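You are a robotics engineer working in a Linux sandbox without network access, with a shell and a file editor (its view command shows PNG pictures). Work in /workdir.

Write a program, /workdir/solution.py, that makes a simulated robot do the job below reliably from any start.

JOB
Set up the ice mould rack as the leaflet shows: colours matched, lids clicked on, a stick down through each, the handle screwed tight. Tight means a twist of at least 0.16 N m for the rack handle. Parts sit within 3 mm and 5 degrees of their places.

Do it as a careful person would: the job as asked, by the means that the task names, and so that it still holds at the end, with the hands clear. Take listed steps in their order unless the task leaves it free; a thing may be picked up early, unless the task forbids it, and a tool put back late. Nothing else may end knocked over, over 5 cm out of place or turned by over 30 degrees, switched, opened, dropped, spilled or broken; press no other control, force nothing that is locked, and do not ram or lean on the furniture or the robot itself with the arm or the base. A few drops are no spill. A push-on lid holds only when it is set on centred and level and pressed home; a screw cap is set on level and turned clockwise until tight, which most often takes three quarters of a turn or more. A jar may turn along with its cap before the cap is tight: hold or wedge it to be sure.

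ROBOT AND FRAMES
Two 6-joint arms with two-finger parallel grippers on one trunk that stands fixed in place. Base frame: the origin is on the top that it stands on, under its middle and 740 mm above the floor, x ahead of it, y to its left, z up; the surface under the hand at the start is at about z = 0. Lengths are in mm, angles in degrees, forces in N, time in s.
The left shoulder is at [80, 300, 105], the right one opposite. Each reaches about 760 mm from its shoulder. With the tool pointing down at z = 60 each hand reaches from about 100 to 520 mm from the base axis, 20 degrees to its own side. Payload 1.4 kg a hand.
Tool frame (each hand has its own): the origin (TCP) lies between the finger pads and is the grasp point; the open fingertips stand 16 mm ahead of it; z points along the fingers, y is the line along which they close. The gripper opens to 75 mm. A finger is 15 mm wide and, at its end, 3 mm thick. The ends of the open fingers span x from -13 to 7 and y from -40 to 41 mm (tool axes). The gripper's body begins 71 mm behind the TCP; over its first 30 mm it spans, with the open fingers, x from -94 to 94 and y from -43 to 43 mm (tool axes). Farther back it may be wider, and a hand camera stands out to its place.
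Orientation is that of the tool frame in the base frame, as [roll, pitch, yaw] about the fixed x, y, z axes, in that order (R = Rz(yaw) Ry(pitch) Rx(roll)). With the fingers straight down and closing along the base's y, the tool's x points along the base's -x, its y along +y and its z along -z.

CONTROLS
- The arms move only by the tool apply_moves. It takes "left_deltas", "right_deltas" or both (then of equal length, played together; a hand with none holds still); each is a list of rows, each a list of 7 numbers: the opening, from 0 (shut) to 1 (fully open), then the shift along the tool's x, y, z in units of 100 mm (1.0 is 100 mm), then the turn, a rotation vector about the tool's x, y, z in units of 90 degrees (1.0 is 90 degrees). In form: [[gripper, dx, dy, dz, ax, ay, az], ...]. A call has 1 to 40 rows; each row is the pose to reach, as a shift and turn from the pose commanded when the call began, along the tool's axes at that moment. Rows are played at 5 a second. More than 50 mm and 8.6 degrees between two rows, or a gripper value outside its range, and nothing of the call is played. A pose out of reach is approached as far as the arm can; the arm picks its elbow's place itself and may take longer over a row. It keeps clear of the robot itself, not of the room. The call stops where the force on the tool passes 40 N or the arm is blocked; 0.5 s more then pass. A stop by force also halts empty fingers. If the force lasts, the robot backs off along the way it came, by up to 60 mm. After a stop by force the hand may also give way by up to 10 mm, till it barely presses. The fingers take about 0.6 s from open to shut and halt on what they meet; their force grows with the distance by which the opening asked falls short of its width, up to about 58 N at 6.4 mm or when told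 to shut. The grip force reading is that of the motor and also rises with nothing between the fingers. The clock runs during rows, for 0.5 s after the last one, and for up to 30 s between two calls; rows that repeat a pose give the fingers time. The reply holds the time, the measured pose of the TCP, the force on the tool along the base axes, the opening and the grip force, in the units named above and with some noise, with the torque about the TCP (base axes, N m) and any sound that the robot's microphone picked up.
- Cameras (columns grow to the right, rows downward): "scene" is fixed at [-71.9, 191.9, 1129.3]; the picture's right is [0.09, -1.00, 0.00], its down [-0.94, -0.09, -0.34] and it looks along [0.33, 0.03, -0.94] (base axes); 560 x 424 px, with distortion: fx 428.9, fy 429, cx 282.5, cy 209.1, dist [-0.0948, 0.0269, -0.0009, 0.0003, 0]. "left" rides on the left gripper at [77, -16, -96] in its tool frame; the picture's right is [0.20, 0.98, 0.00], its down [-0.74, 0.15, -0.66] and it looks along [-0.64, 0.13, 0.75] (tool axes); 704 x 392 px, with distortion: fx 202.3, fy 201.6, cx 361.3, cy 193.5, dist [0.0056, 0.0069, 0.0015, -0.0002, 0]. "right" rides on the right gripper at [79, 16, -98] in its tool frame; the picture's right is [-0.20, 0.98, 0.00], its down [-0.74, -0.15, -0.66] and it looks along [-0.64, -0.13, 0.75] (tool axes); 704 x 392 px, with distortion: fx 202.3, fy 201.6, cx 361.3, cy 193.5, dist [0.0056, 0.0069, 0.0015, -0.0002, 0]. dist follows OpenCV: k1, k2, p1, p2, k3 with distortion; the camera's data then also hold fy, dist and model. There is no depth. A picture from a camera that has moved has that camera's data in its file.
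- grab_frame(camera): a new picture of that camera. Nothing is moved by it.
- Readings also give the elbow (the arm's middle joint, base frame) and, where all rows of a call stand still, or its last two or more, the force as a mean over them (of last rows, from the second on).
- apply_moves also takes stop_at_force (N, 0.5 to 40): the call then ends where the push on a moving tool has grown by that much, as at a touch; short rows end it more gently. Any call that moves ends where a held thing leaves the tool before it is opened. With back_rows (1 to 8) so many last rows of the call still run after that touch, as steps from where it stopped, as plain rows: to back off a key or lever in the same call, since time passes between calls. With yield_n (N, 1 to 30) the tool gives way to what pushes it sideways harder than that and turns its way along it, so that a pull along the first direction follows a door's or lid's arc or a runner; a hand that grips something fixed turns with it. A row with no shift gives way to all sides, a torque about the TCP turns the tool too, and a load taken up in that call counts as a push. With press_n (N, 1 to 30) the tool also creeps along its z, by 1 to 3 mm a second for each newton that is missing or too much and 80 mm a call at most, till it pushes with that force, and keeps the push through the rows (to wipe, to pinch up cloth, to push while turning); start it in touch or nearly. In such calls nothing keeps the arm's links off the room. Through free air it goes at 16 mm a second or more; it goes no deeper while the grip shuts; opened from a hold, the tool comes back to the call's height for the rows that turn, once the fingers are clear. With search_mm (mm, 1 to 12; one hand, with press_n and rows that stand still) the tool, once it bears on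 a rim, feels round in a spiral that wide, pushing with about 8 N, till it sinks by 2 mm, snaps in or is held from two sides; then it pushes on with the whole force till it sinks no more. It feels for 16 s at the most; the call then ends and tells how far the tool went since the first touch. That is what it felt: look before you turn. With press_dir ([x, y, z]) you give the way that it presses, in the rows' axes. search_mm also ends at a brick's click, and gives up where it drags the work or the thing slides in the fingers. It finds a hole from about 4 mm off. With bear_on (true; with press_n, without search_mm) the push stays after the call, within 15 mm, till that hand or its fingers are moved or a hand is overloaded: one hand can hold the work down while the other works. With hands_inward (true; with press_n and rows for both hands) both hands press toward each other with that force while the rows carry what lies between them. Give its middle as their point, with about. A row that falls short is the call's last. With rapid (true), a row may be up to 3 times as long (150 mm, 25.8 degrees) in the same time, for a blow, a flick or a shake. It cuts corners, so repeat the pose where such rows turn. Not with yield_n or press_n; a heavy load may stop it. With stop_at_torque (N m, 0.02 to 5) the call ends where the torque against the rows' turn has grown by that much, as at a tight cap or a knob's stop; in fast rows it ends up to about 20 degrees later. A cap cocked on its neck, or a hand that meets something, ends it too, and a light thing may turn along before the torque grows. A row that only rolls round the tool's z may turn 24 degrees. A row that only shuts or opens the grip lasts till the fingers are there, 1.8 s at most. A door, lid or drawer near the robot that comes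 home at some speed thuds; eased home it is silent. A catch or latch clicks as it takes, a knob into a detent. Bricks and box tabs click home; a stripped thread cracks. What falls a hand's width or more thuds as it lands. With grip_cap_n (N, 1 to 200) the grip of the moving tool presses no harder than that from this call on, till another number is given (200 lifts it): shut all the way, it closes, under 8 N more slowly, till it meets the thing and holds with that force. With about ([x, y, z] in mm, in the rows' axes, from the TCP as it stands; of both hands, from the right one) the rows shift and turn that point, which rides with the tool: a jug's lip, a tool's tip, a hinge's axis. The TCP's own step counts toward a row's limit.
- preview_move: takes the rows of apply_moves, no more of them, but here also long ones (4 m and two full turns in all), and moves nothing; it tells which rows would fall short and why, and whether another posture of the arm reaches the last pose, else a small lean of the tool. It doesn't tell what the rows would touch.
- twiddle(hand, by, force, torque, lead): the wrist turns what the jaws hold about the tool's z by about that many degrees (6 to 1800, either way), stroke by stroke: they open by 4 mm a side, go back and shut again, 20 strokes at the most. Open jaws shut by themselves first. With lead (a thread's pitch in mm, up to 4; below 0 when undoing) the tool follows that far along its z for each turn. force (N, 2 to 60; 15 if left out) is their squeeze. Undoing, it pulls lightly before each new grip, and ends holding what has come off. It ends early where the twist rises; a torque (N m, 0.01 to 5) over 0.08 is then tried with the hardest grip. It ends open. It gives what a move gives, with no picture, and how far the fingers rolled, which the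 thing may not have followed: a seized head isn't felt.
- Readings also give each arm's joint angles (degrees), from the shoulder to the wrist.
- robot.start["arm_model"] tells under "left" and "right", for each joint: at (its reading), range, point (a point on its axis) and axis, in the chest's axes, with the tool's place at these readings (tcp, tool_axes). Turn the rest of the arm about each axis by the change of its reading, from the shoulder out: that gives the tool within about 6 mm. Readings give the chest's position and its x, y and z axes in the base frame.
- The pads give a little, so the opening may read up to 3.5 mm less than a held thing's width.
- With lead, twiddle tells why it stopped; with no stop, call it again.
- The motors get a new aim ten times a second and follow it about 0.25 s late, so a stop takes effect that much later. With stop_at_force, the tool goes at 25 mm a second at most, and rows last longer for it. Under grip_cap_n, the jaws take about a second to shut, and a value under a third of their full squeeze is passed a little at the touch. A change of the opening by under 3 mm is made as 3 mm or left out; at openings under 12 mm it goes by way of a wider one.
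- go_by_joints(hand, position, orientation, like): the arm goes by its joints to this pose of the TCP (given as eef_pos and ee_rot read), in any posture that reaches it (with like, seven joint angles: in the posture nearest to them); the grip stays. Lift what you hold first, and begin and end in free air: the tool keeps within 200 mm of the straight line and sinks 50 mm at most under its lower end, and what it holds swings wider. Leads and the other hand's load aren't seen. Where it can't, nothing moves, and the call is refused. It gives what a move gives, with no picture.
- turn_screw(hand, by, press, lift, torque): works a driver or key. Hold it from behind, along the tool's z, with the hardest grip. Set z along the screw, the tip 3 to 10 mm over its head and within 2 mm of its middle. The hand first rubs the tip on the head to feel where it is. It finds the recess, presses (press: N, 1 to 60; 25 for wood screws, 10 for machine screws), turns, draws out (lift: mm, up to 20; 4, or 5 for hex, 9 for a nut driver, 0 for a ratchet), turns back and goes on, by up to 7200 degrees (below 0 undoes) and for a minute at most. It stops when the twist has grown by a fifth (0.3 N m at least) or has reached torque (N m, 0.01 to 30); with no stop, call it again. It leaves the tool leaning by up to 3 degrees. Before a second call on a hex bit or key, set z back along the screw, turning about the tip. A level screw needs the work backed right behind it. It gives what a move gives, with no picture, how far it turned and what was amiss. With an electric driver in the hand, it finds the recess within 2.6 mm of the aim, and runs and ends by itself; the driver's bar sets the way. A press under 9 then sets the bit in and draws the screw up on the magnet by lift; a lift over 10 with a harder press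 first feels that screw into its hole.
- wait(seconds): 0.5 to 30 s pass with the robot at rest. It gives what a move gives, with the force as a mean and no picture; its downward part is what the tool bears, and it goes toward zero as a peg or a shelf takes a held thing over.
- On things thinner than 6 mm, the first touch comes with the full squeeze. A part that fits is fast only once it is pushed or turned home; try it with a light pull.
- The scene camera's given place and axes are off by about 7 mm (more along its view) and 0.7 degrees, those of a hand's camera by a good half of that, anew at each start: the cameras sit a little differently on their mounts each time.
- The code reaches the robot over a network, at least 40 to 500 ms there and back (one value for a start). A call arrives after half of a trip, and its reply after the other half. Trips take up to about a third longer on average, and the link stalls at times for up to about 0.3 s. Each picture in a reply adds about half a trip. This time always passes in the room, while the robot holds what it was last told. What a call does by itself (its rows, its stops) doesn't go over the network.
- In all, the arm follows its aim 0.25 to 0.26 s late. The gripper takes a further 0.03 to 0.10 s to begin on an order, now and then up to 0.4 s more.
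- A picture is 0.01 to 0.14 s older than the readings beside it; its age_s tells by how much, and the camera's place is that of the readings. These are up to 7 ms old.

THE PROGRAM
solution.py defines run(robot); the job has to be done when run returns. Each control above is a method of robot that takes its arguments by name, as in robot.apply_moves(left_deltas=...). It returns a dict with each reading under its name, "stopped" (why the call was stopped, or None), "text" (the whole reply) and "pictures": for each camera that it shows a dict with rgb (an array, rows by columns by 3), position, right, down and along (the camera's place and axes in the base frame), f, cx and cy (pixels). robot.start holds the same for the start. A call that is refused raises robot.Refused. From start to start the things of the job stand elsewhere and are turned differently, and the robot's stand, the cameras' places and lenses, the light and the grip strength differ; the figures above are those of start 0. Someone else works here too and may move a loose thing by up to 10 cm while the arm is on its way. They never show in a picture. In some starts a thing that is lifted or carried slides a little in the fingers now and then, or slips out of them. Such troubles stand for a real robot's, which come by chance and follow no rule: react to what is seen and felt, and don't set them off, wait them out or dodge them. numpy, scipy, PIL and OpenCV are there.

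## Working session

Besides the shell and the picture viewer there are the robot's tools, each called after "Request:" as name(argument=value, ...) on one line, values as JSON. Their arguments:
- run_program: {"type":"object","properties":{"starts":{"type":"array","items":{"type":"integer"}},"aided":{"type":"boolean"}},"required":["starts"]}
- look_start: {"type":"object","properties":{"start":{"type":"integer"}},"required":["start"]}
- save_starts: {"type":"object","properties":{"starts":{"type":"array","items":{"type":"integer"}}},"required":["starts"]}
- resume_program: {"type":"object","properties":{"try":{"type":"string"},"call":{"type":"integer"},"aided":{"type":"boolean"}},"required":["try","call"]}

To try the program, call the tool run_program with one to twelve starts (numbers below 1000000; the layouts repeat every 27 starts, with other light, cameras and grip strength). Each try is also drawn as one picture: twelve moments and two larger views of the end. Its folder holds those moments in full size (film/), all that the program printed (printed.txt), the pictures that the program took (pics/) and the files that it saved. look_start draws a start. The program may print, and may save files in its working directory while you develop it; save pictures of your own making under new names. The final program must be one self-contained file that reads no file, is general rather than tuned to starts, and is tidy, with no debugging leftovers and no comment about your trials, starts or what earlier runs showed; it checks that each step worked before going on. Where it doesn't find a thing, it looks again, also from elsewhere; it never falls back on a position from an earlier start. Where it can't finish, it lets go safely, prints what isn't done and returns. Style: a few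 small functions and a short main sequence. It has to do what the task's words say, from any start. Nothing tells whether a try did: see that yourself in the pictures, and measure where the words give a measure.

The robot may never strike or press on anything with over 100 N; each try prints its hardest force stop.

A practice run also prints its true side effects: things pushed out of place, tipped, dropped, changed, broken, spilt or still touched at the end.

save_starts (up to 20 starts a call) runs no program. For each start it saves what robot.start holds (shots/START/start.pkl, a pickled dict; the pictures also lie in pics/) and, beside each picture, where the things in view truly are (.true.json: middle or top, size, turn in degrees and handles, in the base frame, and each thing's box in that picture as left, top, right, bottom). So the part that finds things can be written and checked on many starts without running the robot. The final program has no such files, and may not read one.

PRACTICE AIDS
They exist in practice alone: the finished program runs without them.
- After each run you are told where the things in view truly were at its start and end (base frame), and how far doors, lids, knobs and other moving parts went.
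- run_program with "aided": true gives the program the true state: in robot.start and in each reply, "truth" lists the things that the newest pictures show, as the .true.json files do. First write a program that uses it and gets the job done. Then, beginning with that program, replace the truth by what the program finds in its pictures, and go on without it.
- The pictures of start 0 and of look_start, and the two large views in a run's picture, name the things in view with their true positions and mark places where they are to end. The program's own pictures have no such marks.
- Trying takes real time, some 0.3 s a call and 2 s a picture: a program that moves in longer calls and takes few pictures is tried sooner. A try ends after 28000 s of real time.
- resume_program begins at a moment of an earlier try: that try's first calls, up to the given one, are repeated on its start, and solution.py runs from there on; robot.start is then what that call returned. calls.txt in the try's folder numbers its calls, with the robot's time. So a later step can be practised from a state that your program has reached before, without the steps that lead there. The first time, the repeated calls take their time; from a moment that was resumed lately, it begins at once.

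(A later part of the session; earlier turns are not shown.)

View /workdir/dev/a.png

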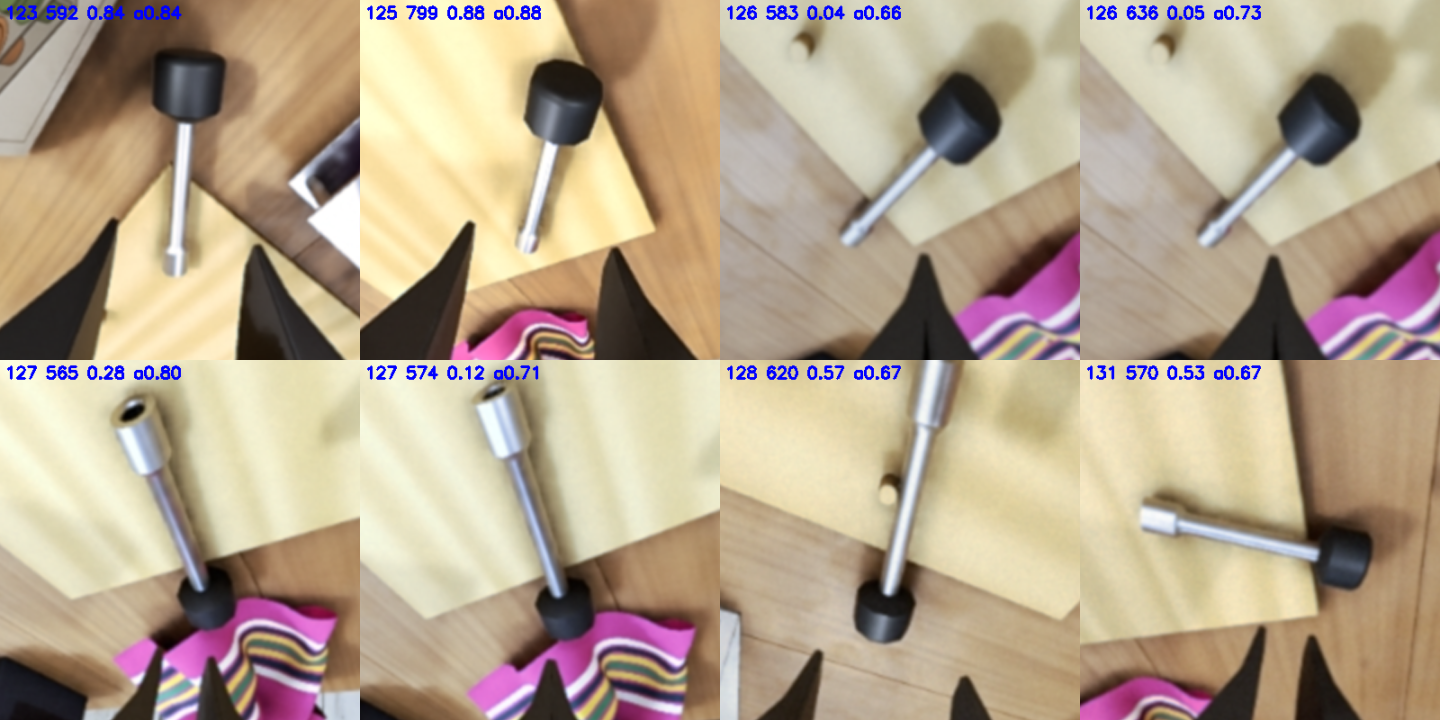

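```bash
cd /workdir/dev; wc -l src/*.py; cat b.sh; cat src/a_geo.py src/b_view.py src/c_room.py
```

```text
   195 src/a_geo.py
   187 src/b_view.py
    76 src/c_room.py
   209 src/d_arm.py
    56 src/e_plan.py
   333 src/f_things.py
   126 src/g_find.py
    66 src/h_table.py
   127 src/k_scene.py
    90 src/l_survey.py
   100 src/m_ways.py
   450 src/n_job.py
  2015 total
#!/bin/bash
cd /workdir; cat dev/src/[a-w]_*.py dev/x_dev.py dev/$1.py > solution.py; python3 -m py_compile solution.py
from contextlib import suppress
from copy import copy

import cv2
import numpy as np
from scipy import ndimage
from scipy.optimize import linear_sum_assignment
from scipy.sparse.csgraph import dijkstra

X, Y, Z = np.eye(3)
DOWN = np.diag([-1.0, 1.0, -1.0])
DICE = np.random.default_rng(0)


def unit(v):
    v = np.asarray(v, float)
    return v / (np.linalg.norm(v, axis=-1, keepdims=True) + 1e-12)


def spin(axis, degrees):
    """Rotation (or a stack of them) about a unit axis."""
    a = np.radians(np.asarray(degrees, float))[..., None, None]
    k = np.cross(np.eye(3), axis)
    return np.eye(3) + np.sin(a) * k + (1 - np.cos(a)) * (k @ k)


def rot(degrees):
    """Rotation from a rotation vector in degrees."""
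    return cv2.Rodrigues(np.radians(np.asarray(degrees, float)))[0]


def rotvec(R):
    return np.degrees(cv2.Rodrigues(np.ascontiguousarray(R[:3, :3]))[0].ravel())


def pose(R=np.eye(3), p=(0, 0, 0)):
    R, p = np.asarray(R, float), np.asarray(p, float)
    T = np.zeros(np.broadcast_shapes(R.shape[:-2], p.shape[:-1]) + (4, 4))
    T[..., :3, :3], T[..., :3, 3], T[..., 3, 3] = R, p, 1
    return T


def shift(*p):
    return pose(p=p if len(p) == 3 else p[0])


def up(mm):
    return shift(0, 0, mm)


def level_pose(x, y, yaw, z=0.0):
    return pose(spin(Z, yaw), (x, y, z))


def tilt_of(place):
    return np.degrees(np.arccos(np.clip(place[2, 2], -1, 1)))


def inv(T):
    return np.linalg.inv(T)


def apply(T, points):
    return np.asarray(points, float) @ np.swapaxes(T[..., :3, :3], -1, -2) + (T[:3, 3] if T.ndim == 2 else T[..., None, :3, 3])


def nudged(T, x):
    """T shifted by x[:3] and turned by x[3:], both in its own axes."""
    return T @ pose(rot(x[3:]), x[:3])


def gap(A, B):
    """The step from A to B in A's axes, as nudged takes it."""
    D = inv(A) @ B
    return np.r_[D[:3, 3], rotvec(D)]


def heading(v):
    return np.degrees(np.arctan2(v[..., 1], v[..., 0]))


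def wrap(degrees, period=360):
    return (degrees + period / 2) % period - period / 2


def ramp(value, low, high):
    return np.clip((value - low) / (high - low), 0, 1)


def grid(*ranges):
    return np.stack(np.meshgrid(*ranges, indexing="ij"), -1).astype(float)


def circle(radius, z=0.0, n=48):
    a = np.arange(n) * 2 * np.pi / n
    return np.c_[radius * np.cos(a), radius * np.sin(a), np.full(n, float(z))]


def drum(radius, low, high):
    return np.r_[circle(radius, low, 64), circle(radius, high, 64)]


# The arm: shoulder offset, upper arm, forearm, wrist link, and the TCP seen from the wrist.
SHOULDER, UPPER, FOREARM, WRIST, REACH = 20.0, 264.0, np.array([245.0, 0, 60]), 74.0, np.array([44.0, 0, 166.3])
LIMITS = np.array([[-145, 145], [-88, 118], [20, 175], [-88, 88], [-88, 88], [-118, 118]], float)


def chain(base, q):
    """For joint angles q (any leading shape): the places of shoulder, elbow and the two wrist joints, and the tool's pose."""
    q = np.moveaxis(np.asarray(q, float), -1, 0)
    yaw, fore = spin(Z, q[0]), q[1] + q[2] - 90
    last = yaw @ spin(Y, fore + q[3])
    links = [yaw @ (SHOULDER * X), yaw @ spin(Y, q[1]) @ (UPPER * Z), yaw @ spin(Y, fore) @ FOREARM, last @ (WRIST * X)]
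    joints = base + np.cumsum(links, 0)
    R = last @ spin(Z, q[4]) @ spin(X, q[5]) @ spin(Y, 90)
    return joints, pose(R, joints[-1] + R @ REACH)


def forward(base, q):
    return chain(base, q)[1]


def inverse(base, T):
    """Joint angles for tool poses T. Where the arm is too short, it is stretched beyond the elbow's limit."""
    wrist = T[..., :3, 3] - T[..., :3, :3] @ REACH - base
    yaw = heading(wrist)
    R = spin(Z, -yaw) @ T[..., :3, :3]
    pitch = np.degrees(np.arctan2(-R[..., 2, 2], R[..., 0, 2]))
    side = np.degrees(np.arcsin(np.clip(R[..., 1, 2], -1, 1)))
    rest = spin(Z, -side) @ spin(Y, -pitch) @ R
    r = np.hypot(wrist[..., 0], wrist[..., 1]) - SHOULDER - WRIST * np.cos(np.radians(pitch))
    z = wrist[..., 2] + WRIST * np.sin(np.radians(pitch))
    d, fore = np.hypot(r, z), np.linalg.norm(FOREARM)
    upper = np.degrees(np.arctan2(r, z) - np.arccos(np.clip((d * d + UPPER ** 2 - fore ** 2) / (2 * d * UPPER), -1, 1)))
    elbow = np.degrees(np.arccos(np.clip((d * d - UPPER ** 2 - fore ** 2) / (2 * UPPER * fore), -1, 1)) + np.arctan2(FOREARM[2], FOREARM[0]))
    roll = np.degrees(np.arctan2(rest[..., 2, 1], rest[..., 1, 1]))
    return np.stack([yaw, upper, elbow, wrap(pitch - upper - elbow + 90), side, roll], -1)


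def slack(q):
    """Degrees left to the nearest joint limit; negative when out of reach."""
    return np.minimum(q - LIMITS[:, 0], LIMITS[:, 1] - q).min(-1)


def leaning(azimuth, tilt, roll=0.0, side=0.0):
    """Tool axes: fingers down, leaning by tilt toward the azimuth and by side across it, then rolled."""
    return spin(Z, azimuth) @ spin(Y, -np.asarray(tilt)) @ spin(X, side) @ spin(Z, roll) @ DOWN


def sag(q):
    """How far the arm's weight bends shoulder and elbow beyond what they read, as against their usual bend."""
    upper, fore = np.sin(np.radians(q[..., 1:2])), np.cos(np.radians(q[..., 1:2] + q[..., 2:3] - 104))
    return (0.57 * upper + 1.51 * fore - 1.39) * np.eye(6)[1] + (0.73 * fore - 0.58) * np.eye(6)[2]


class ArmModel:
    """Where an arm's tool and camera truly are for given joint readings."""

    SPREAD = np.array([0.45, 0.45, 0.4, 2.5, 1.5, 2, 1, 1, 1.2, 2, 2, 4.5, 0.3, 0.3, 0.3])
    DROOP = 2.8  # how far the tool hangs below its reading at the start

    def __init__(self, base, start, mount):
        self.base, self.given_mount = np.asarray(base, float), mount
        self.first = inverse(self.base, start)
        self.errors = np.zeros(15)  # of the six joints, the tool's first place, the camera's place and its turn

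    def foot(self, errors):
        return errors[6:9] + forward(self.base, self.first)[:3, 3] - self.DROOP * Z - forward(0, self.first + sag(self.first) + errors[:6])[:3, 3]

    def links_at(self, q, errors=None):
        errors = self.errors if errors is None else errors
        return chain(self.foot(errors), q + sag(q) + errors[:6])

    def tool_at(self, q, errors=None):
        return self.links_at(q, errors)[1]

    def joints_for(self, T):
        q = inverse(self.foot(self.errors), T) - self.errors[:6]
        return q - sag(q - sag(q))

    def mount(self, errors=None):
        return nudged(self.given_mount, (self.errors if errors is None else errors)[9:])


def box(low, high):
    return grid(*zip(low, high)).reshape(-1, 3)


def hand_pieces(width):
    """The hand as convex pieces, each given by its corners in the tool's axes."""
    tip = np.array([[x, y, z] for z, xs, ys in ((16, (-7, 5), (0, 3)), (-7, (-28, 7), (0, 8)), (-55, (-58, 8), (2, 26)), (-68, (-58, 8), (2, 26)))
                    for x in xs for y in ys], float)
    heel = box((-92, 2, -70), (-50, 28, -54))
    fingers = [(piece + width / 2 * Y) * [1, side, 1] for side in (1, -1) for piece in (tip, heel)]
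    return fingers + [box((-95, -48, -95), (3, 48, -62)), box((-76, -32, -160), (-12, 32, -95))]


# ---------------------------------------------------------------- pictures

PURPLE, ORANGE, GREEN, STEEL, PALE = range(5)
COLOURS = ("purple ", "orange ", "green ", "", "")


def balanced(rgb):
    """A picture with its grain smoothed and the light's own colour taken out."""
    rgb = cv2.GaussianBlur(np.float32(rgb), (0, 0), 0.65)
    some = rgb[::3, ::3].reshape(-1, 3)
    greys = some[(some.min(1) > 0.68 * some.max(1)) & (some.max(1) < 245) & (some.max(1) > 40)]
    cast = np.median(greys / greys.mean(1, keepdims=True), 0) if len(greys) > 200 else np.ones(3)
    return np.uint8(np.clip(rgb / (1 + (cast - 1) * ramp(rgb.max(-1, keepdims=True), 250, 210)) + 0.5, 0, 255))


def brightness(rgb):
    return rgb.mean(-1)


def chroma(rgb):
    return np.ptp(rgb, axis=-1)


def greyness(rgb):
    return ramp(chroma(rgb) / (rgb.max(-1) + 15), 0.32, 0.15)


def warmth(rgb):
    return (rgb[..., 0] - rgb[..., 2]) / np.interp(rgb[..., 1], [0, 30, 70, 130, 255], [25, 45, 70, 90, 90])


def yellowness(rgb):
    """About 0.5 for the table's wood, and 0.7 for that of the boards and sticks."""
    return (rgb[..., 1] - rgb[..., 2]) / np.maximum(rgb[..., 0] - rgb[..., 2], 1)


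def hue(rgb, colour):
    """How near the hue is to purple, orange or green, from 0 to 1, however pale it is."""
    r, g, b = np.moveaxis(rgb, -1, 0)
    floor = 3 + 0.04 * g
    if colour == PURPLE:
        return ramp(b - g, floor, 2.5 * floor) * ramp(r - g, -0.1 * floor, floor) * ramp((b - g) / (abs(r - g) + 4), 0.45, 0.7)
    if colour == ORANGE:
        return ramp(r - b, 2 * floor, 4 * floor) * ramp(r - g, -floor, 0) * ramp(g - b, 0, floor)
    return ramp(g - b, floor, 3 * floor) * ramp(g - r, 0.1 * floor, floor)


def camera_pose(picture):
    u, _, v = np.linalg.svd(np.c_[picture["right"], picture["down"], picture["along"]])
    return pose(u @ v, picture["position"])


class View:
    """A hand camera's picture, with the joint angles and the opening that were read for it."""

    TABLE = grid(range(20, 500, 8), range(-300, 500, 8), [0])

    def __init__(self, picture, arm):
        self.arm, self.q, self.width = arm, arm.q.copy(), arm.width
        self.focal, self.centre = np.array([picture["f"], picture["fy"]]), np.array([picture["cx"], picture["cy"]])
        self.dist = np.array(picture["dist"], float)
        self.pixels = cv2.cvtColor(balanced(picture["rgb"]), cv2.COLOR_RGB2RGBA)
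        self.place()
        table = warmth(self.at(self.TABLE))
        arm.wood = np.r_[arm.wood, table[table > 0.45]][-20000:]
        self.wood = np.median(arm.wood)

    def place(self):
        """Works out where the camera was, and blanks the pixels that the robot's own hand covers."""
        self.tool = self.arm.tool_at(self.q)
        self.camera = self.tool @ self.arm.mount()
        self.eye = self.camera[:3, 3]
        mask = np.full(self.pixels.shape[:2], 255, np.uint8)
        for corners in hand_pieces(self.width):
            uv = self.project(apply(self.tool, corners))
            cv2.fillConvexPoly(mask, cv2.convexHull(np.int32(uv[np.isfinite(uv[:, 0])])), 0)
        self.pixels[..., 3] = cv2.erode(mask, np.ones((5, 5)))

    def project(self, points):
        p = (np.asarray(points, float) - self.eye) @ self.camera[:3, :3]
        depth = np.where(p[..., 2] > 0.3 * np.linalg.norm(p, axis=-1), p[..., 2], np.nan)
        x, y, (k1, k2, p1, p2, k3) = p[..., 0] / depth, p[..., 1] / depth, self.dist
        r = x * x + y * y
        grow = 1 + r * (k1 + r * (k2 + r * k3))
        bent = [x * grow + 2 * p1 * x * y + p2 * (r + 2 * x * x), y * grow + p1 * (r + 2 * y * y) + 2 * p2 * x * y]
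        return np.stack(bent, -1) * self.focal + self.centre

    def on_level(self, uv, z):
        """Where the ray through a pixel meets the height z."""
        flat = cv2.undistortPoints(((uv - self.centre) / self.focal).reshape(1, 1, 2), np.eye(3), self.dist)
        ray = self.camera[:3, :3] @ np.r_[flat[0, 0], 1]
        return self.eye + ray * (z - self.eye[2]) / min(ray[2], -1e-3)

    def scale(self, point):
        """Pixels per millimetre at a point."""
        return self.focal[0] / max((point - self.eye) @ self.camera[:3, 2], 20)

    def colours(self, uv=None):
        """The colours at pixel places of any shape, or all of them; NaN outside the picture and on the hand."""
        found = self.pixels
        if uv is not None:
            flat = np.clip(np.nan_to_num(uv, nan=-9), -9, 9999).reshape(-1, 2).astype(np.float32)
            found = cv2.remap(found, np.resize(flat, (len(flat) // 512 + 1, 512, 2)), None, cv2.INTER_LINEAR)
            found = found.reshape(-1, 4)[:len(flat)].reshape(*uv.shape[:-1], 4)
        return np.where(found[..., 3:] > 250, np.float32(found[..., :3]), np.float32("nan"))

    def at(self, points):
        return self.colours(self.project(points))

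    def woodiness(self, rgb):
        yellow = yellowness(rgb)
        return ramp(yellow, 0.3, 0.4) * ramp(yellow, 1, 0.85) * ramp(warmth(rgb) / self.wood, 1.55, 1.3) * (1 - greyness(rgb))

    def tint(self, rgb, colour):
        """How well colours fit a part, from 0 to 1; orange has to stand out from the wood of the table."""
        if colour == PURPLE:
            r, g, b = np.moveaxis(rgb, -1, 0)
            return ramp((b - g + 0.2 * (r - g)) / (g + 15), 0.06, 0.2) * ramp((r - g) / (g + 15), 0.03, 0.15)
        if colour == ORANGE:
            return hue(rgb, ORANGE) * ramp(warmth(rgb) / self.wood, 1.25, 1.55)
        if colour == PALE:
            return self.woodiness(rgb) * ramp(yellowness(rgb), 0.55, 0.62)
        return hue(rgb, GREEN) if colour == GREEN else greyness(rgb)


def edge_marks(view, points, uv, normal, reach, feature=None, sign=None, half=None):
    """Looks across an outline, reach pixels to each side, for a step. Gives marks (point, pixel found, normal) and the steps' heights.

    With a sign, only steps count where the feature falls (1) or rises (-1) along the normal.
    With half, it looks for a strip that is twice so many pixels wide."""
    steps = np.arange(-reach - 1, reach + 1.01, 0.5)

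    def falls(uv):
        profile = view.colours(uv[:, None] + normal[:, None] * steps[:, None])
        profile = feature(profile) if feature else profile
        fall = profile[:, :-2] - profile[:, 2:]
        return np.linalg.norm(fall, axis=-1) if sign is None else np.maximum(fall * sign, 0)
    fall = falls(uv) if half is None else np.sqrt(falls(uv - normal * half) * falls(uv + normal * half))
    seen, fall, steps = np.isfinite(fall).all(1), np.nan_to_num(fall), steps[1:-1]
    best = (fall * (1 - 0.4 * (steps / (reach + 1)) ** 2)).argmax(1)
    height = fall[np.arange(len(best)), best]
    weight = np.maximum(fall - 0.4 * height[:, None], 0) * (abs(steps - steps[best, None]) <= 1.5)
    offset = (weight * steps).sum(1) / (weight.sum(1) + 1e-9)
    return np.c_[points, uv + normal * offset[:, None], normal], np.where(seen, height, np.nan)


def outline(view, place, corners, count=48):
    """Points along the outline of a convex shape: in its own axes, as pixels, and the outward normals there."""
    uv = view.project(apply(place, corners))
    if not np.isfinite(uv).all():
        return np.zeros((0, 3)), np.zeros((0, 2)), np.zeros((0, 2))
    hull = cv2.convexHull(uv.astype(np.float32), returnPoints=False)[:, 0]
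    ahead = np.roll(hull, -1)
    lengths = np.linalg.norm(uv[ahead] - uv[hull], axis=1)
    at = (np.arange(count) + 0.5) * lengths.sum() / count
    side = np.searchsorted(lengths.cumsum(), at)
    back = ((lengths.cumsum()[side] - at) / lengths[side])[:, None]
    points = corners[hull[side]] * back + corners[ahead[side]] * (1 - back)
    return points, view.project(apply(place, points)), unit(uv[ahead[side]] - uv[hull[side]])[:, ::-1] * [1, -1]


def line(view, place, points, direction):
    """Like an outline, for points on straight lines that run in this direction."""
    uv = view.project(apply(place, points))
    return points, uv, unit(view.project(apply(place, points + direction)) - uv)[:, ::-1] * [1, -1]


def misses(view, marks, place):
    """How many pixels each mark lies off the thing's outline."""
    return ((view.project(apply(place, marks[:, :3])) - marks[:, 3:5]) * marks[:, 5:7]).sum(1)


def solve(residuals, spread, scale=1.0, start=None, rounds=4):
    """Robust least squares for small corrections whose likely size is known."""
    spread = np.asarray(spread, float)
    x = np.zeros(len(spread)) if start is None else np.array(start, float)
    for _ in range(rounds):
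        miss = residuals(x)
        slope = np.nan_to_num([(residuals(x + step) - miss) / 1e-4 for step in 1e-4 * np.diag(spread)]) / scale
        miss, move = np.nan_to_num(miss) / scale, np.zeros(len(x))
        for _ in range(4):
            weighted = slope / (1 + (miss + move @ slope) ** 2)
            move = -np.linalg.solve(weighted @ slope.T + np.eye(len(x)), weighted @ miss + x / spread)
        x = x + move * spread
    return x


# ---------------------------------------------------------------- what stands in the way

# A solid is a box with rounded upright edges, given in the axes of the thing that it belongs to:
# half its length, half its width, the rounding's radius at its foot and at its top, its foot and its top.
MAST = [(shift(0, 0, 0), solid) for solid in ((0, 0, 52, 52, 0, 60), (0, 0, 30, 30, 60, 900))]
BOARD = 8.0  # the thickness of the boards on the table


def beads(*knots, count):
    """Balls (x, y, z, radius) evenly along each stretch between these."""
    return np.vstack([np.linspace(a, b, count, endpoint=False) for a, b in zip(knots, knots[1:])] + [knots[-1:]])


FINGER = np.vstack([beads((tip, 1.5, 14.5, 1.5), (waist, 4, -7, 4), (root, 14, -55, 13), count=4)
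                    for tip, waist, root in ((3.5, 3, -4), (0.5, -6, -18), (-2.5, -15, -32), (-5.5, -24, -46))]
                   + [beads((-62, 15, -64, 15), (-80, 15, -64, 15), count=1)])
BODY = np.vstack([beads((-79, y, -79, 21), (-13, y, -79, 21), count=3) for y in (-32, -11, 11, 32)]
                 + [beads((-44, 0, -110, 36), (-44, 0, -180, 38), count=3), [(-84, 0, -112, 28)]])
CAMERA = beads((86, 17, -106, 32), (60, 14, -130, 20), (-5, 0, -135, 20), count=2)


# The hand as the robot sees it when it stops it short of the arm's own base and upper arm: three balls on a finger, and the rest.
GUARD = np.array([(1, 2, 5, 27), (-4, 15, -60, 33), (-43, 1, -58, 46),
                  (91, -16, -110, 29), (83, -30, -110, 28), (-27, 2, -79, 61), (-49, -1, -173, 53), (38, -9, -114, 24)], float)


def moved_balls(T, balls):
    centres = apply(T, balls[:, :3])
    return np.concatenate([centres, np.broadcast_to(balls[:, 3:], centres.shape[:-1] + (1,))], -1)


def link_solid(start, end, radius):
    along = unit(end - start)
    across = unit(np.cross(along, (0.3, 0.5, 0.8)))
    return pose(np.c_[across, np.cross(along, across), along], start), (0, 0, radius, radius, -0.7 * radius, np.linalg.norm(end - start) + 0.7 * radius)


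class Obstacles:
    """Solids, each with its pose, and the clutter on the table, to measure distances from."""

    FAR = 30.0

    def __init__(self, solids, clutter=None):
        self.places, self.sizes = (np.array(column, float) for column in zip(*solids))
        self.middles = self.places[:, :3, 3] + self.places[:, :3, 2] * self.sizes[:, 4:].mean(1, keepdims=True)
        halves = np.c_[self.sizes[:, :2] + self.sizes[:, 2:4].max(1, keepdims=True), np.diff(self.sizes[:, 4:]) / 2]
        self.bounds = (abs(self.places[:, :3, :3]) @ halves[..., None])[..., 0]
        self.clutter = clutter

    def distance(self, points, within):
        """How far each point is from the nearest solid, where that is within so far."""
        flat = points.reshape(-1, 3)
        least = np.full(len(flat), float(within))
        near = (self.middles + self.bounds > flat.min(0, initial=9999) - within) & (self.middles - self.bounds < flat.max(0, initial=-9999) + within)
        for n in np.flatnonzero(near.all(1)):
            half_x, half_y, low_radius, top_radius, low, top = self.sizes[n]
            x, y, z = self.places[n, :3, :3].T @ (flat - self.places[n, :3, 3]).T
            x, y, beyond = np.maximum(abs(x) - half_x, 0), np.maximum(abs(y) - half_y, 0), np.maximum(low - z, z - top)
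            aside = np.sqrt(x * x + y * y) - low_radius - (top_radius - low_radius) * ramp(z, low, top)
            least = np.minimum(least, np.where((aside > 0) & (beyond > 0), np.sqrt(aside ** 2 + beyond ** 2), np.maximum(aside, beyond)))
        return least.reshape(points.shape[:-1])

    def clearance(self, balls):
        """For each row of balls, the least distance to a solid, the clutter or the table, up to FAR."""
        least = np.minimum(self.distance(balls[..., :3], self.FAR + 45), balls[..., 2] - np.minimum(2 * balls[..., 3] - 3, BOARD))
        if self.clutter is not None:
            least = np.minimum(least, self.clutter.distance(balls[..., :3]))
        return np.minimum(least - balls[..., 3], self.FAR).min(-1)

    def hide(self, points, eye):
        """Which of the points a solid hides from the eye, or nearly."""
        depths = np.r_[5:60:4, 60:170:7]
        rays = points[:, None] + unit(eye - points)[:, None] * depths[:, None]
        return (self.distance(rays, 4) < np.minimum(depths / 5, 3)).any(1)
```

```bash
cd /workdir/dev; cat src/d_arm.py src/e_plan.py
```

```text
# ---------------------------------------------------------------- moving

class Trouble(Exception):
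    """A step has not worked."""


class NoWay(Trouble):
    """A move has not been begun."""


def steps(start, end, mm, degrees):
    """Joint angles from start (left out) to end, so close together that the tool moves by this much at most."""
    tools = forward(0, np.linspace(start, end, 9))
    shifts = np.linalg.norm(np.diff(tools[:, :3, 3], axis=0), axis=1)
    turns = np.degrees(np.linalg.norm(np.diff(tools[:, :3, :3], axis=0), axis=(1, 2))) / 2 ** 0.5
    return np.linspace(start, end, 2 + int(8 * max(shifts.max() / mm, turns.max() / degrees)))[1:]


def along(points, mm, degrees):
    return np.vstack([steps(start, end, mm, degrees) for start, end in zip(points, points[1:])])


class Arm(ArmModel):
    """One arm with its hand. Poses are true ones; joint angles are those that are read."""

    PLAY = np.array([0.2, 0.48, 0.4, 0.28, 0.28, 0.25])  # how far friction keeps each joint behind its aim
    STIFFNESS = np.radians([80, 80, 80, 10, 10, 10]) * 1000  # N mm for each degree that a joint is off its aim

    def __init__(self, robot, hand):
        self.robot, self.hand, self.side = robot, hand, 1 if hand == "left" else -1
        start = self.read_pose(robot.start)
        super().__init__((60, 300 * self.side, 105), start, inv(start) @ camera_pose(robot.start["pictures"][hand]))
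        self.heard = ""
        self.read(robot.start)
        self.rest = self.joints_for(self.over(50 if hand == "left" else -25, 290, 230, 23))
        self.aim, self.trust, self.opening = self.q.copy(), np.ones(6), 75.0
        self.wood = np.ones(1)  # how warm the table has looked to its camera
        self.held = self.grip = None  # the part in the fingers, and its pose in the tool's axes
        self.squeeze = 10

    def read_pose(self, reply):
        roll, pitch, yaw = reply[self.hand + "_ee_rot"]
        return pose(spin(Z, yaw) @ spin(Y, pitch) @ spin(X, roll), reply[self.hand + "_eef_pos"])

    def read(self, reply):
        self.reply, self.q = reply, inverse(self.base, self.read_pose(reply))
        self.width, self.force = reply[self.hand + "_grip_width"], np.array(reply[self.hand + "_wrist_force"])
        self.heard += "".join(line for line in reply["text"].splitlines() if "heard" in line)

    @property
    def tool(self):
        return self.tool_at(self.q)

    @property
    def carried(self):
        return None if self.held is None else moved_balls(self.grip, self.held.balls)

    def look(self):
        if self.held:
            self.held.place = self.tool @ self.grip
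        return View(self.robot.grab_frame(camera=self.hand)["pictures"][self.hand], self)

    def send(self, aims, **options):
        """Plays rows that take the joints' aims through these angles."""
        for some in np.split(aims, range(40, len(aims), 40)):
            rows = [[self.opening / 75, *gap(forward(0, self.aim), T) / np.repeat([100, 90], 3)] for T in forward(0, some)]
            self.read(self.robot.apply_moves(**{self.hand + "_deltas": np.array(rows).tolist()}, **options))
            self.aim = some[-1].copy()
            if self.reply["stopped"] or "short by" in self.reply["text"]:
                self.aim, self.trust = self.q.copy(), np.zeros(6)
                raise Trouble(self.reply["stopped"] or "the arm fell short")

    def follow(self, path, free=True):
        """Takes the joints through these angles, with their aims leading by the play."""
        lead, aims = np.clip(self.aim - self.q, -self.PLAY, self.PLAY), [self.aim]
        for last, q in zip([self.q, *path], path):
            lead = np.clip(lead + 8 * (q - last), -self.PLAY, self.PLAY)
            aims.append(q + lead)
        before = self.q
        self.send(along(aims, 40, 7.5))
        if free:
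            settled = (abs(self.q - before) > 2) & (abs(lead) == self.PLAY)
            self.aim -= settled * (1 - 0.8 * self.trust) * (self.aim - self.q - lead)
            self.trust[settled] = 1

    def straight(self, T, free=True, mm=12):
        """Takes the tool along a straight line to T."""
        step = gap(self.tool, T)
        count = 1 + int(max(np.linalg.norm(step[:3]) / mm, np.linalg.norm(step[3:]) / 6))
        path = self.joints_for(np.array([nudged(self.tool, step * part) for part in np.linspace(0, 1, count + 1)[1:]]))
        if slack(path).min() < -1:
            raise NoWay("the way is out of reach")
        self.follow(path, free)

    def settle(self, T, point=(0, 0, 0), within=1.0):
        """Corrects the joints till this point of the tool is where T has it."""
        goal = self.joints_for(T)
        for attempt in range(6):
            if np.linalg.norm(apply(self.tool, point) - apply(T, point)) < within * (1 + attempt / 8) and abs(goal - self.q).max() < 0.6:
                break
            beyond = np.where(abs(goal - self.q) > 0.1, goal + 0.8 * self.PLAY * np.sign(goal - self.q), self.q)
            self.send(along([self.aim, beyond, beyond, goal], 40, 7.5))
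            self.aim += np.clip(0.5 * (self.q - goal), -0.2, 0.2)

    def loaded(self, q, point, newtons, twist=0.0):
        """The aims with which this point of the tool bears down so hard at q, and twists clockwise with so many N m."""
        tools = self.tool_at(q + 0.01 * np.eye(7, 6))
        lifts = apply(tools, [point])[:, 0, 2]
        turns = np.radians([rotvec(T[:3, :3] @ tools[6, :3, :3].T)[2] for T in tools[:6]])
        return q - (newtons * (lifts[:6] - lifts[6]) + 1000 * twist * turns) / np.radians(0.01) / self.STIFFNESS

    def push(self, point, newtons, twist=0.0):
        self.send(along([self.aim, self.loaded(self.q, point, newtons, twist)], 25, 5))

    def open(self, width):
        self.opening = float(width)
        self.send(self.aim[None])

    def shut(self, newtons):
        self.opening, self.squeeze = 0.0, newtons
        self.send(np.tile(self.aim, (3, 1)), grip_cap_n=newtons)

    def balls(self, q, opening, carried=None):
        """The hand, the forearm and what is carried, as rows of balls for each set of joint angles."""
        joints, tool = self.links_at(q)
        finger = FINGER + (0, opening / 2, 0, 0)
        hand = [CAMERA * (1, -self.side, 1, 1), BODY, finger, finger * (1, -1, 1, 1)] + ([] if carried is None else [carried])
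        links = np.stack([joints[n] + (joints[n + 1] - joints[n]) * part for n, part in ((2, 0.5), (2, 0), (1, 0.75), (1, 0.5), (1, 0.25), (1, 0))], -2)
        return np.concatenate([moved_balls(tool, np.vstack(hand)), np.insert(links, 3, 45, -1)], -2)

    def own_room(self, q, opening):
        """How far the hand keeps from where the robot stops it short of the arm's own base and upper arm."""
        joints, tool = chain(self.base * Z, q)
        finger = GUARD[:3] + (0, opening / 2, 0, 0)
        balls = moved_balls(tool, np.r_[finger, finger * (1, -1, 1, 1), GUARD[3:] * (1, self.side, 1, 1)])
        centres, (shoulder, elbow) = balls[..., :3], joints[:2, ..., None, :]
        part = np.clip(((centres - shoulder) * (elbow - shoulder)).sum(-1, keepdims=True) / UPPER ** 2, 0, 1)
        upper = np.linalg.norm(centres - shoulder - part * (elbow - shoulder), axis=-1) - 30 + 33 * part[..., 0]
        foot, post = (np.linalg.norm(centres - np.clip(centres, -corner, corner), axis=-1) for corner in np.array([(21, 86, 54), (0, 0, 51)]))
        return (np.minimum(upper, np.minimum(foot, post - 25)) - balls[..., 3]).min(-1)

    def room(self, q, obstacles, opening, carried=None):
        return np.minimum(obstacles.clearance(self.balls(q, opening, carried)), self.own_room(q, opening) - 5)

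    def solids(self):
        """The arm at rest, as the other one has to mind it."""
        joints, tool = self.links_at(self.rest)
        links = [link_solid(start, end, 48) for start, end in zip(joints, joints[1:])]
        base = [(shift(*self.base[:2], 0), solid) for solid in ((0, 0, 52, 52, 0, 70), (0, 0, 46, 46, 70, 150))]
        return links + base + [(tool, (85, 35, 25, 25, -200, -55)), (tool, (30, 40, 25, 5, -55, 18))]

    def over(self, azimuth, radius, z, tilt=0.0, roll=0.0, side=0.0):
        """A tool pose, told from the arm's own base."""
        return pose(leaning(azimuth, tilt, roll, side), (*self.base[:2], z) + spin(Z, azimuth) @ (radius * X))

    def waypoints(self, ends):
        """Postures that lift the hand from both ends of a way, and high ones between them."""
        lifted = [shift(T[:3, 3] + rise * Z - back * T[:3, 2]) @ pose(spin(spin(Z, q[0]) @ Y, -lean) @ T[:3, :3]) for q, T in zip(ends, self.tool_at(ends))
                  for rise, back in ((25, 0), (0, 35), (55, 0), (20, 60), (90, 0), (130, 0)) for lean in (0, 12, 24)]
        high = [np.r_[q[0], self.joints_for(self.over(0, radius, 235, tilt))[1:5], q[5]]
                for q in np.linspace(*ends, 4) for radius, tilt in ((210, 18), (290, 24), (420, 42))]
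        return np.vstack([self.joints_for(np.array(lifted)), high])

    def route(self, goal, obstacles, wary):
        """Joint angles to pass on a way to the goal, or None. Where wary, the way keeps well clear of the obstacles; else more ways are tried."""
        carried, opening = self.carried, max(self.width, self.opening)
        ends = np.array([self.q, goal])
        rooms, places = self.room(ends, obstacles, opening, carried), forward(0, ends)[:, :3, 3]

        def clear(q):
            away = np.linalg.norm(forward(0, q)[:, None, :3, 3] - places, axis=-1)
            needed = (np.minimum(rooms, 6) - 1.5 + (0.08 if wary else 0.04) * away).min(1)
            return self.room(q, obstacles, opening, carried) >= np.minimum(needed, 14 if wary else 8)
        nodes = self.waypoints(ends)
        if not wary:
            nodes = np.r_[nodes, nodes + DICE.normal(0, 8, nodes.shape), nodes + DICE.normal(0, 20, nodes.shape)]
        nodes = np.r_[ends, nodes[(slack(nodes) > 1.5) & clear(nodes)]]
        lengths = np.linalg.norm((nodes[:, None] - nodes) * (1, 1, 1, 0.7, 0.7, 0.4), axis=-1) + 3
        proven = np.zeros(lengths.shape, bool)
        for _ in range(700):
            ahead, path = dijkstra(lengths, indices=1, return_predecessors=True)[1], [0]
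            while path[-1] > 1 or len(path) == 1:
                path.append(ahead[path[-1]])
            if path[-1] != 1:
                return None
            for a, b in zip(path, path[1:]):
                q = steps(nodes[a], nodes[b], 14, 6)
                proven[a, b] = proven[a, b] or all(clear(q[n::3]).all() for n in range(min(3, len(q))))
                if not proven[a, b]:
                    lengths[a, b] = lengths[b, a] = np.inf
                    break
            else:
                return list(nodes[path[1:]])
        return None

    def travel(self, T, obstacles):
        """Takes the tool to T through free air."""
        goal = self.joints_for(T)
        points = slack(goal) > 0 and (self.route(goal, obstacles, True) or self.route(goal, obstacles, False))
        if not points:
            raise NoWay("there is no clear way")
        path = np.vstack([np.r_[steps(start, end, 30, 6.5), [end]] for start, end in zip([self.q, *points], points)])
        self.follow(path)
        if abs(self.q - goal).max() > 1.5:
            self.send(np.tile(self.aim, (3, 1)))
        if abs(self.q - goal).max() > 3:
            raise Trouble("the arm did not get there")


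# ---------------------------------------------------------------- choosing grips

class Grasp:
    """A way to hold a part: the tool's pose in the part's axes, which may be turned about the part's upright."""

    def __init__(self, tool, turns, width, opening, squeeze, cost=0.0):
        self.turns, self.width, self.opening, self.squeeze, self.cost = turns, width, opening, squeeze, cost
        self.tools = pose(spin(Z, np.array(turns))) @ tool


def pinch(height, depth, lean, turn=0):
    """A tool pose that has this point of a part's upright so deep between the fingers, which lean about their closing line."""
    return pose(spin(Z, turn) @ spin(Y, lean) @ DOWN, height * Z) @ up(-depth)


def lean_of(grip):
    return np.degrees(np.arctan2(grip[0, 2], -grip[2, 2]))


ANY_WAY, EITHER_WAY = np.arange(0, 360, 11.25), (0, 180)
NO_GRASP = Grasp(np.eye(4), [0], 0, 0, 0, np.inf)


def accesses(arm, grasps, place, moves, obstacles, failures=()):
    """For each grasp of a part at this place: the cost of its best tool pose that can also make these shifts, and that pose."""
    which = np.concatenate([[n] * len(grasp.tools) for n, grasp in enumerate(grasps)])
    tools = place @ np.concatenate([grasp.tools for grasp in grasps])
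    q = arm.joints_for(pose(p=moves)[:, None] @ tools)
    leeway = 0 if arm.held is None else 1.5  # a part that is in the hand has to go somewhere
    spare, room = slack(q).min(0) + leeway, np.full(len(tools), -1.0)
    for opening in {grasp.opening for grasp in grasps}:
        some = (spare > 2) & np.array([grasps[n].opening == opening for n in which])
        if some.any():
            room[some] = arm.room(q[:, some], obstacles, opening).min(0) + leeway
    q = q[0]
    cost = 4 * ramp(room, 12, 1.5) ** 2 + 2 * ramp(spare, 8, 2) + ramp(q[:, 2], 50, 10) + abs(q[:, 4:]).sum(1) / 200
    cost[room < 1.5] = np.inf
    for failed in failures:
        cost += 2 * (np.linalg.norm((tools - failed)[:, :3] * (1, 1, 1, 0.02), axis=(1, 2)) < 0.6)
    best = [np.flatnonzero(which == n)[cost[which == n].argmin()] for n in range(len(grasps))]
    return cost[best] + [grasp.cost / 2 for grasp in grasps], tools[best]


def viewpoints(arm, point, R, obstacles, distance):
    """Free tool poses, the best first, that are turned about like R and have a point well in the camera's view ahead of the fingers."""
    azimuth = heading(point - arm.base)
    roll = wrap(heading(R[:, 1]) - azimuth - 90)
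    turns = np.array([spin(spin(Z, azimuth) @ Y, -lean) @ R for lean in (0, 10, 20)]
                     + [leaning(azimuth, tilt, part * np.clip(roll, -105, 105)) for part in (1, 0.5, 0) for tilt in (0, 10, 20, 30, 40, 50)])
    tools = np.concatenate([pose(turns, point - turns @ (0.15 * ahead, 0, ahead)) for ahead in (distance, 0.75 * distance, 1.5 * distance)])
    q = arm.joints_for(tools)
    room = arm.room(q, obstacles, max(arm.opening, arm.width), arm.carried)
    cost = 8 * ramp(room, 16, 0) + 3 * ramp(tools[:, 2, 3], 100, 60) + np.arange(len(q)) / 20 + 8 * (slack(q) < 3)
    return tools[np.argsort(cost)[:(cost < 8).sum()]]
```

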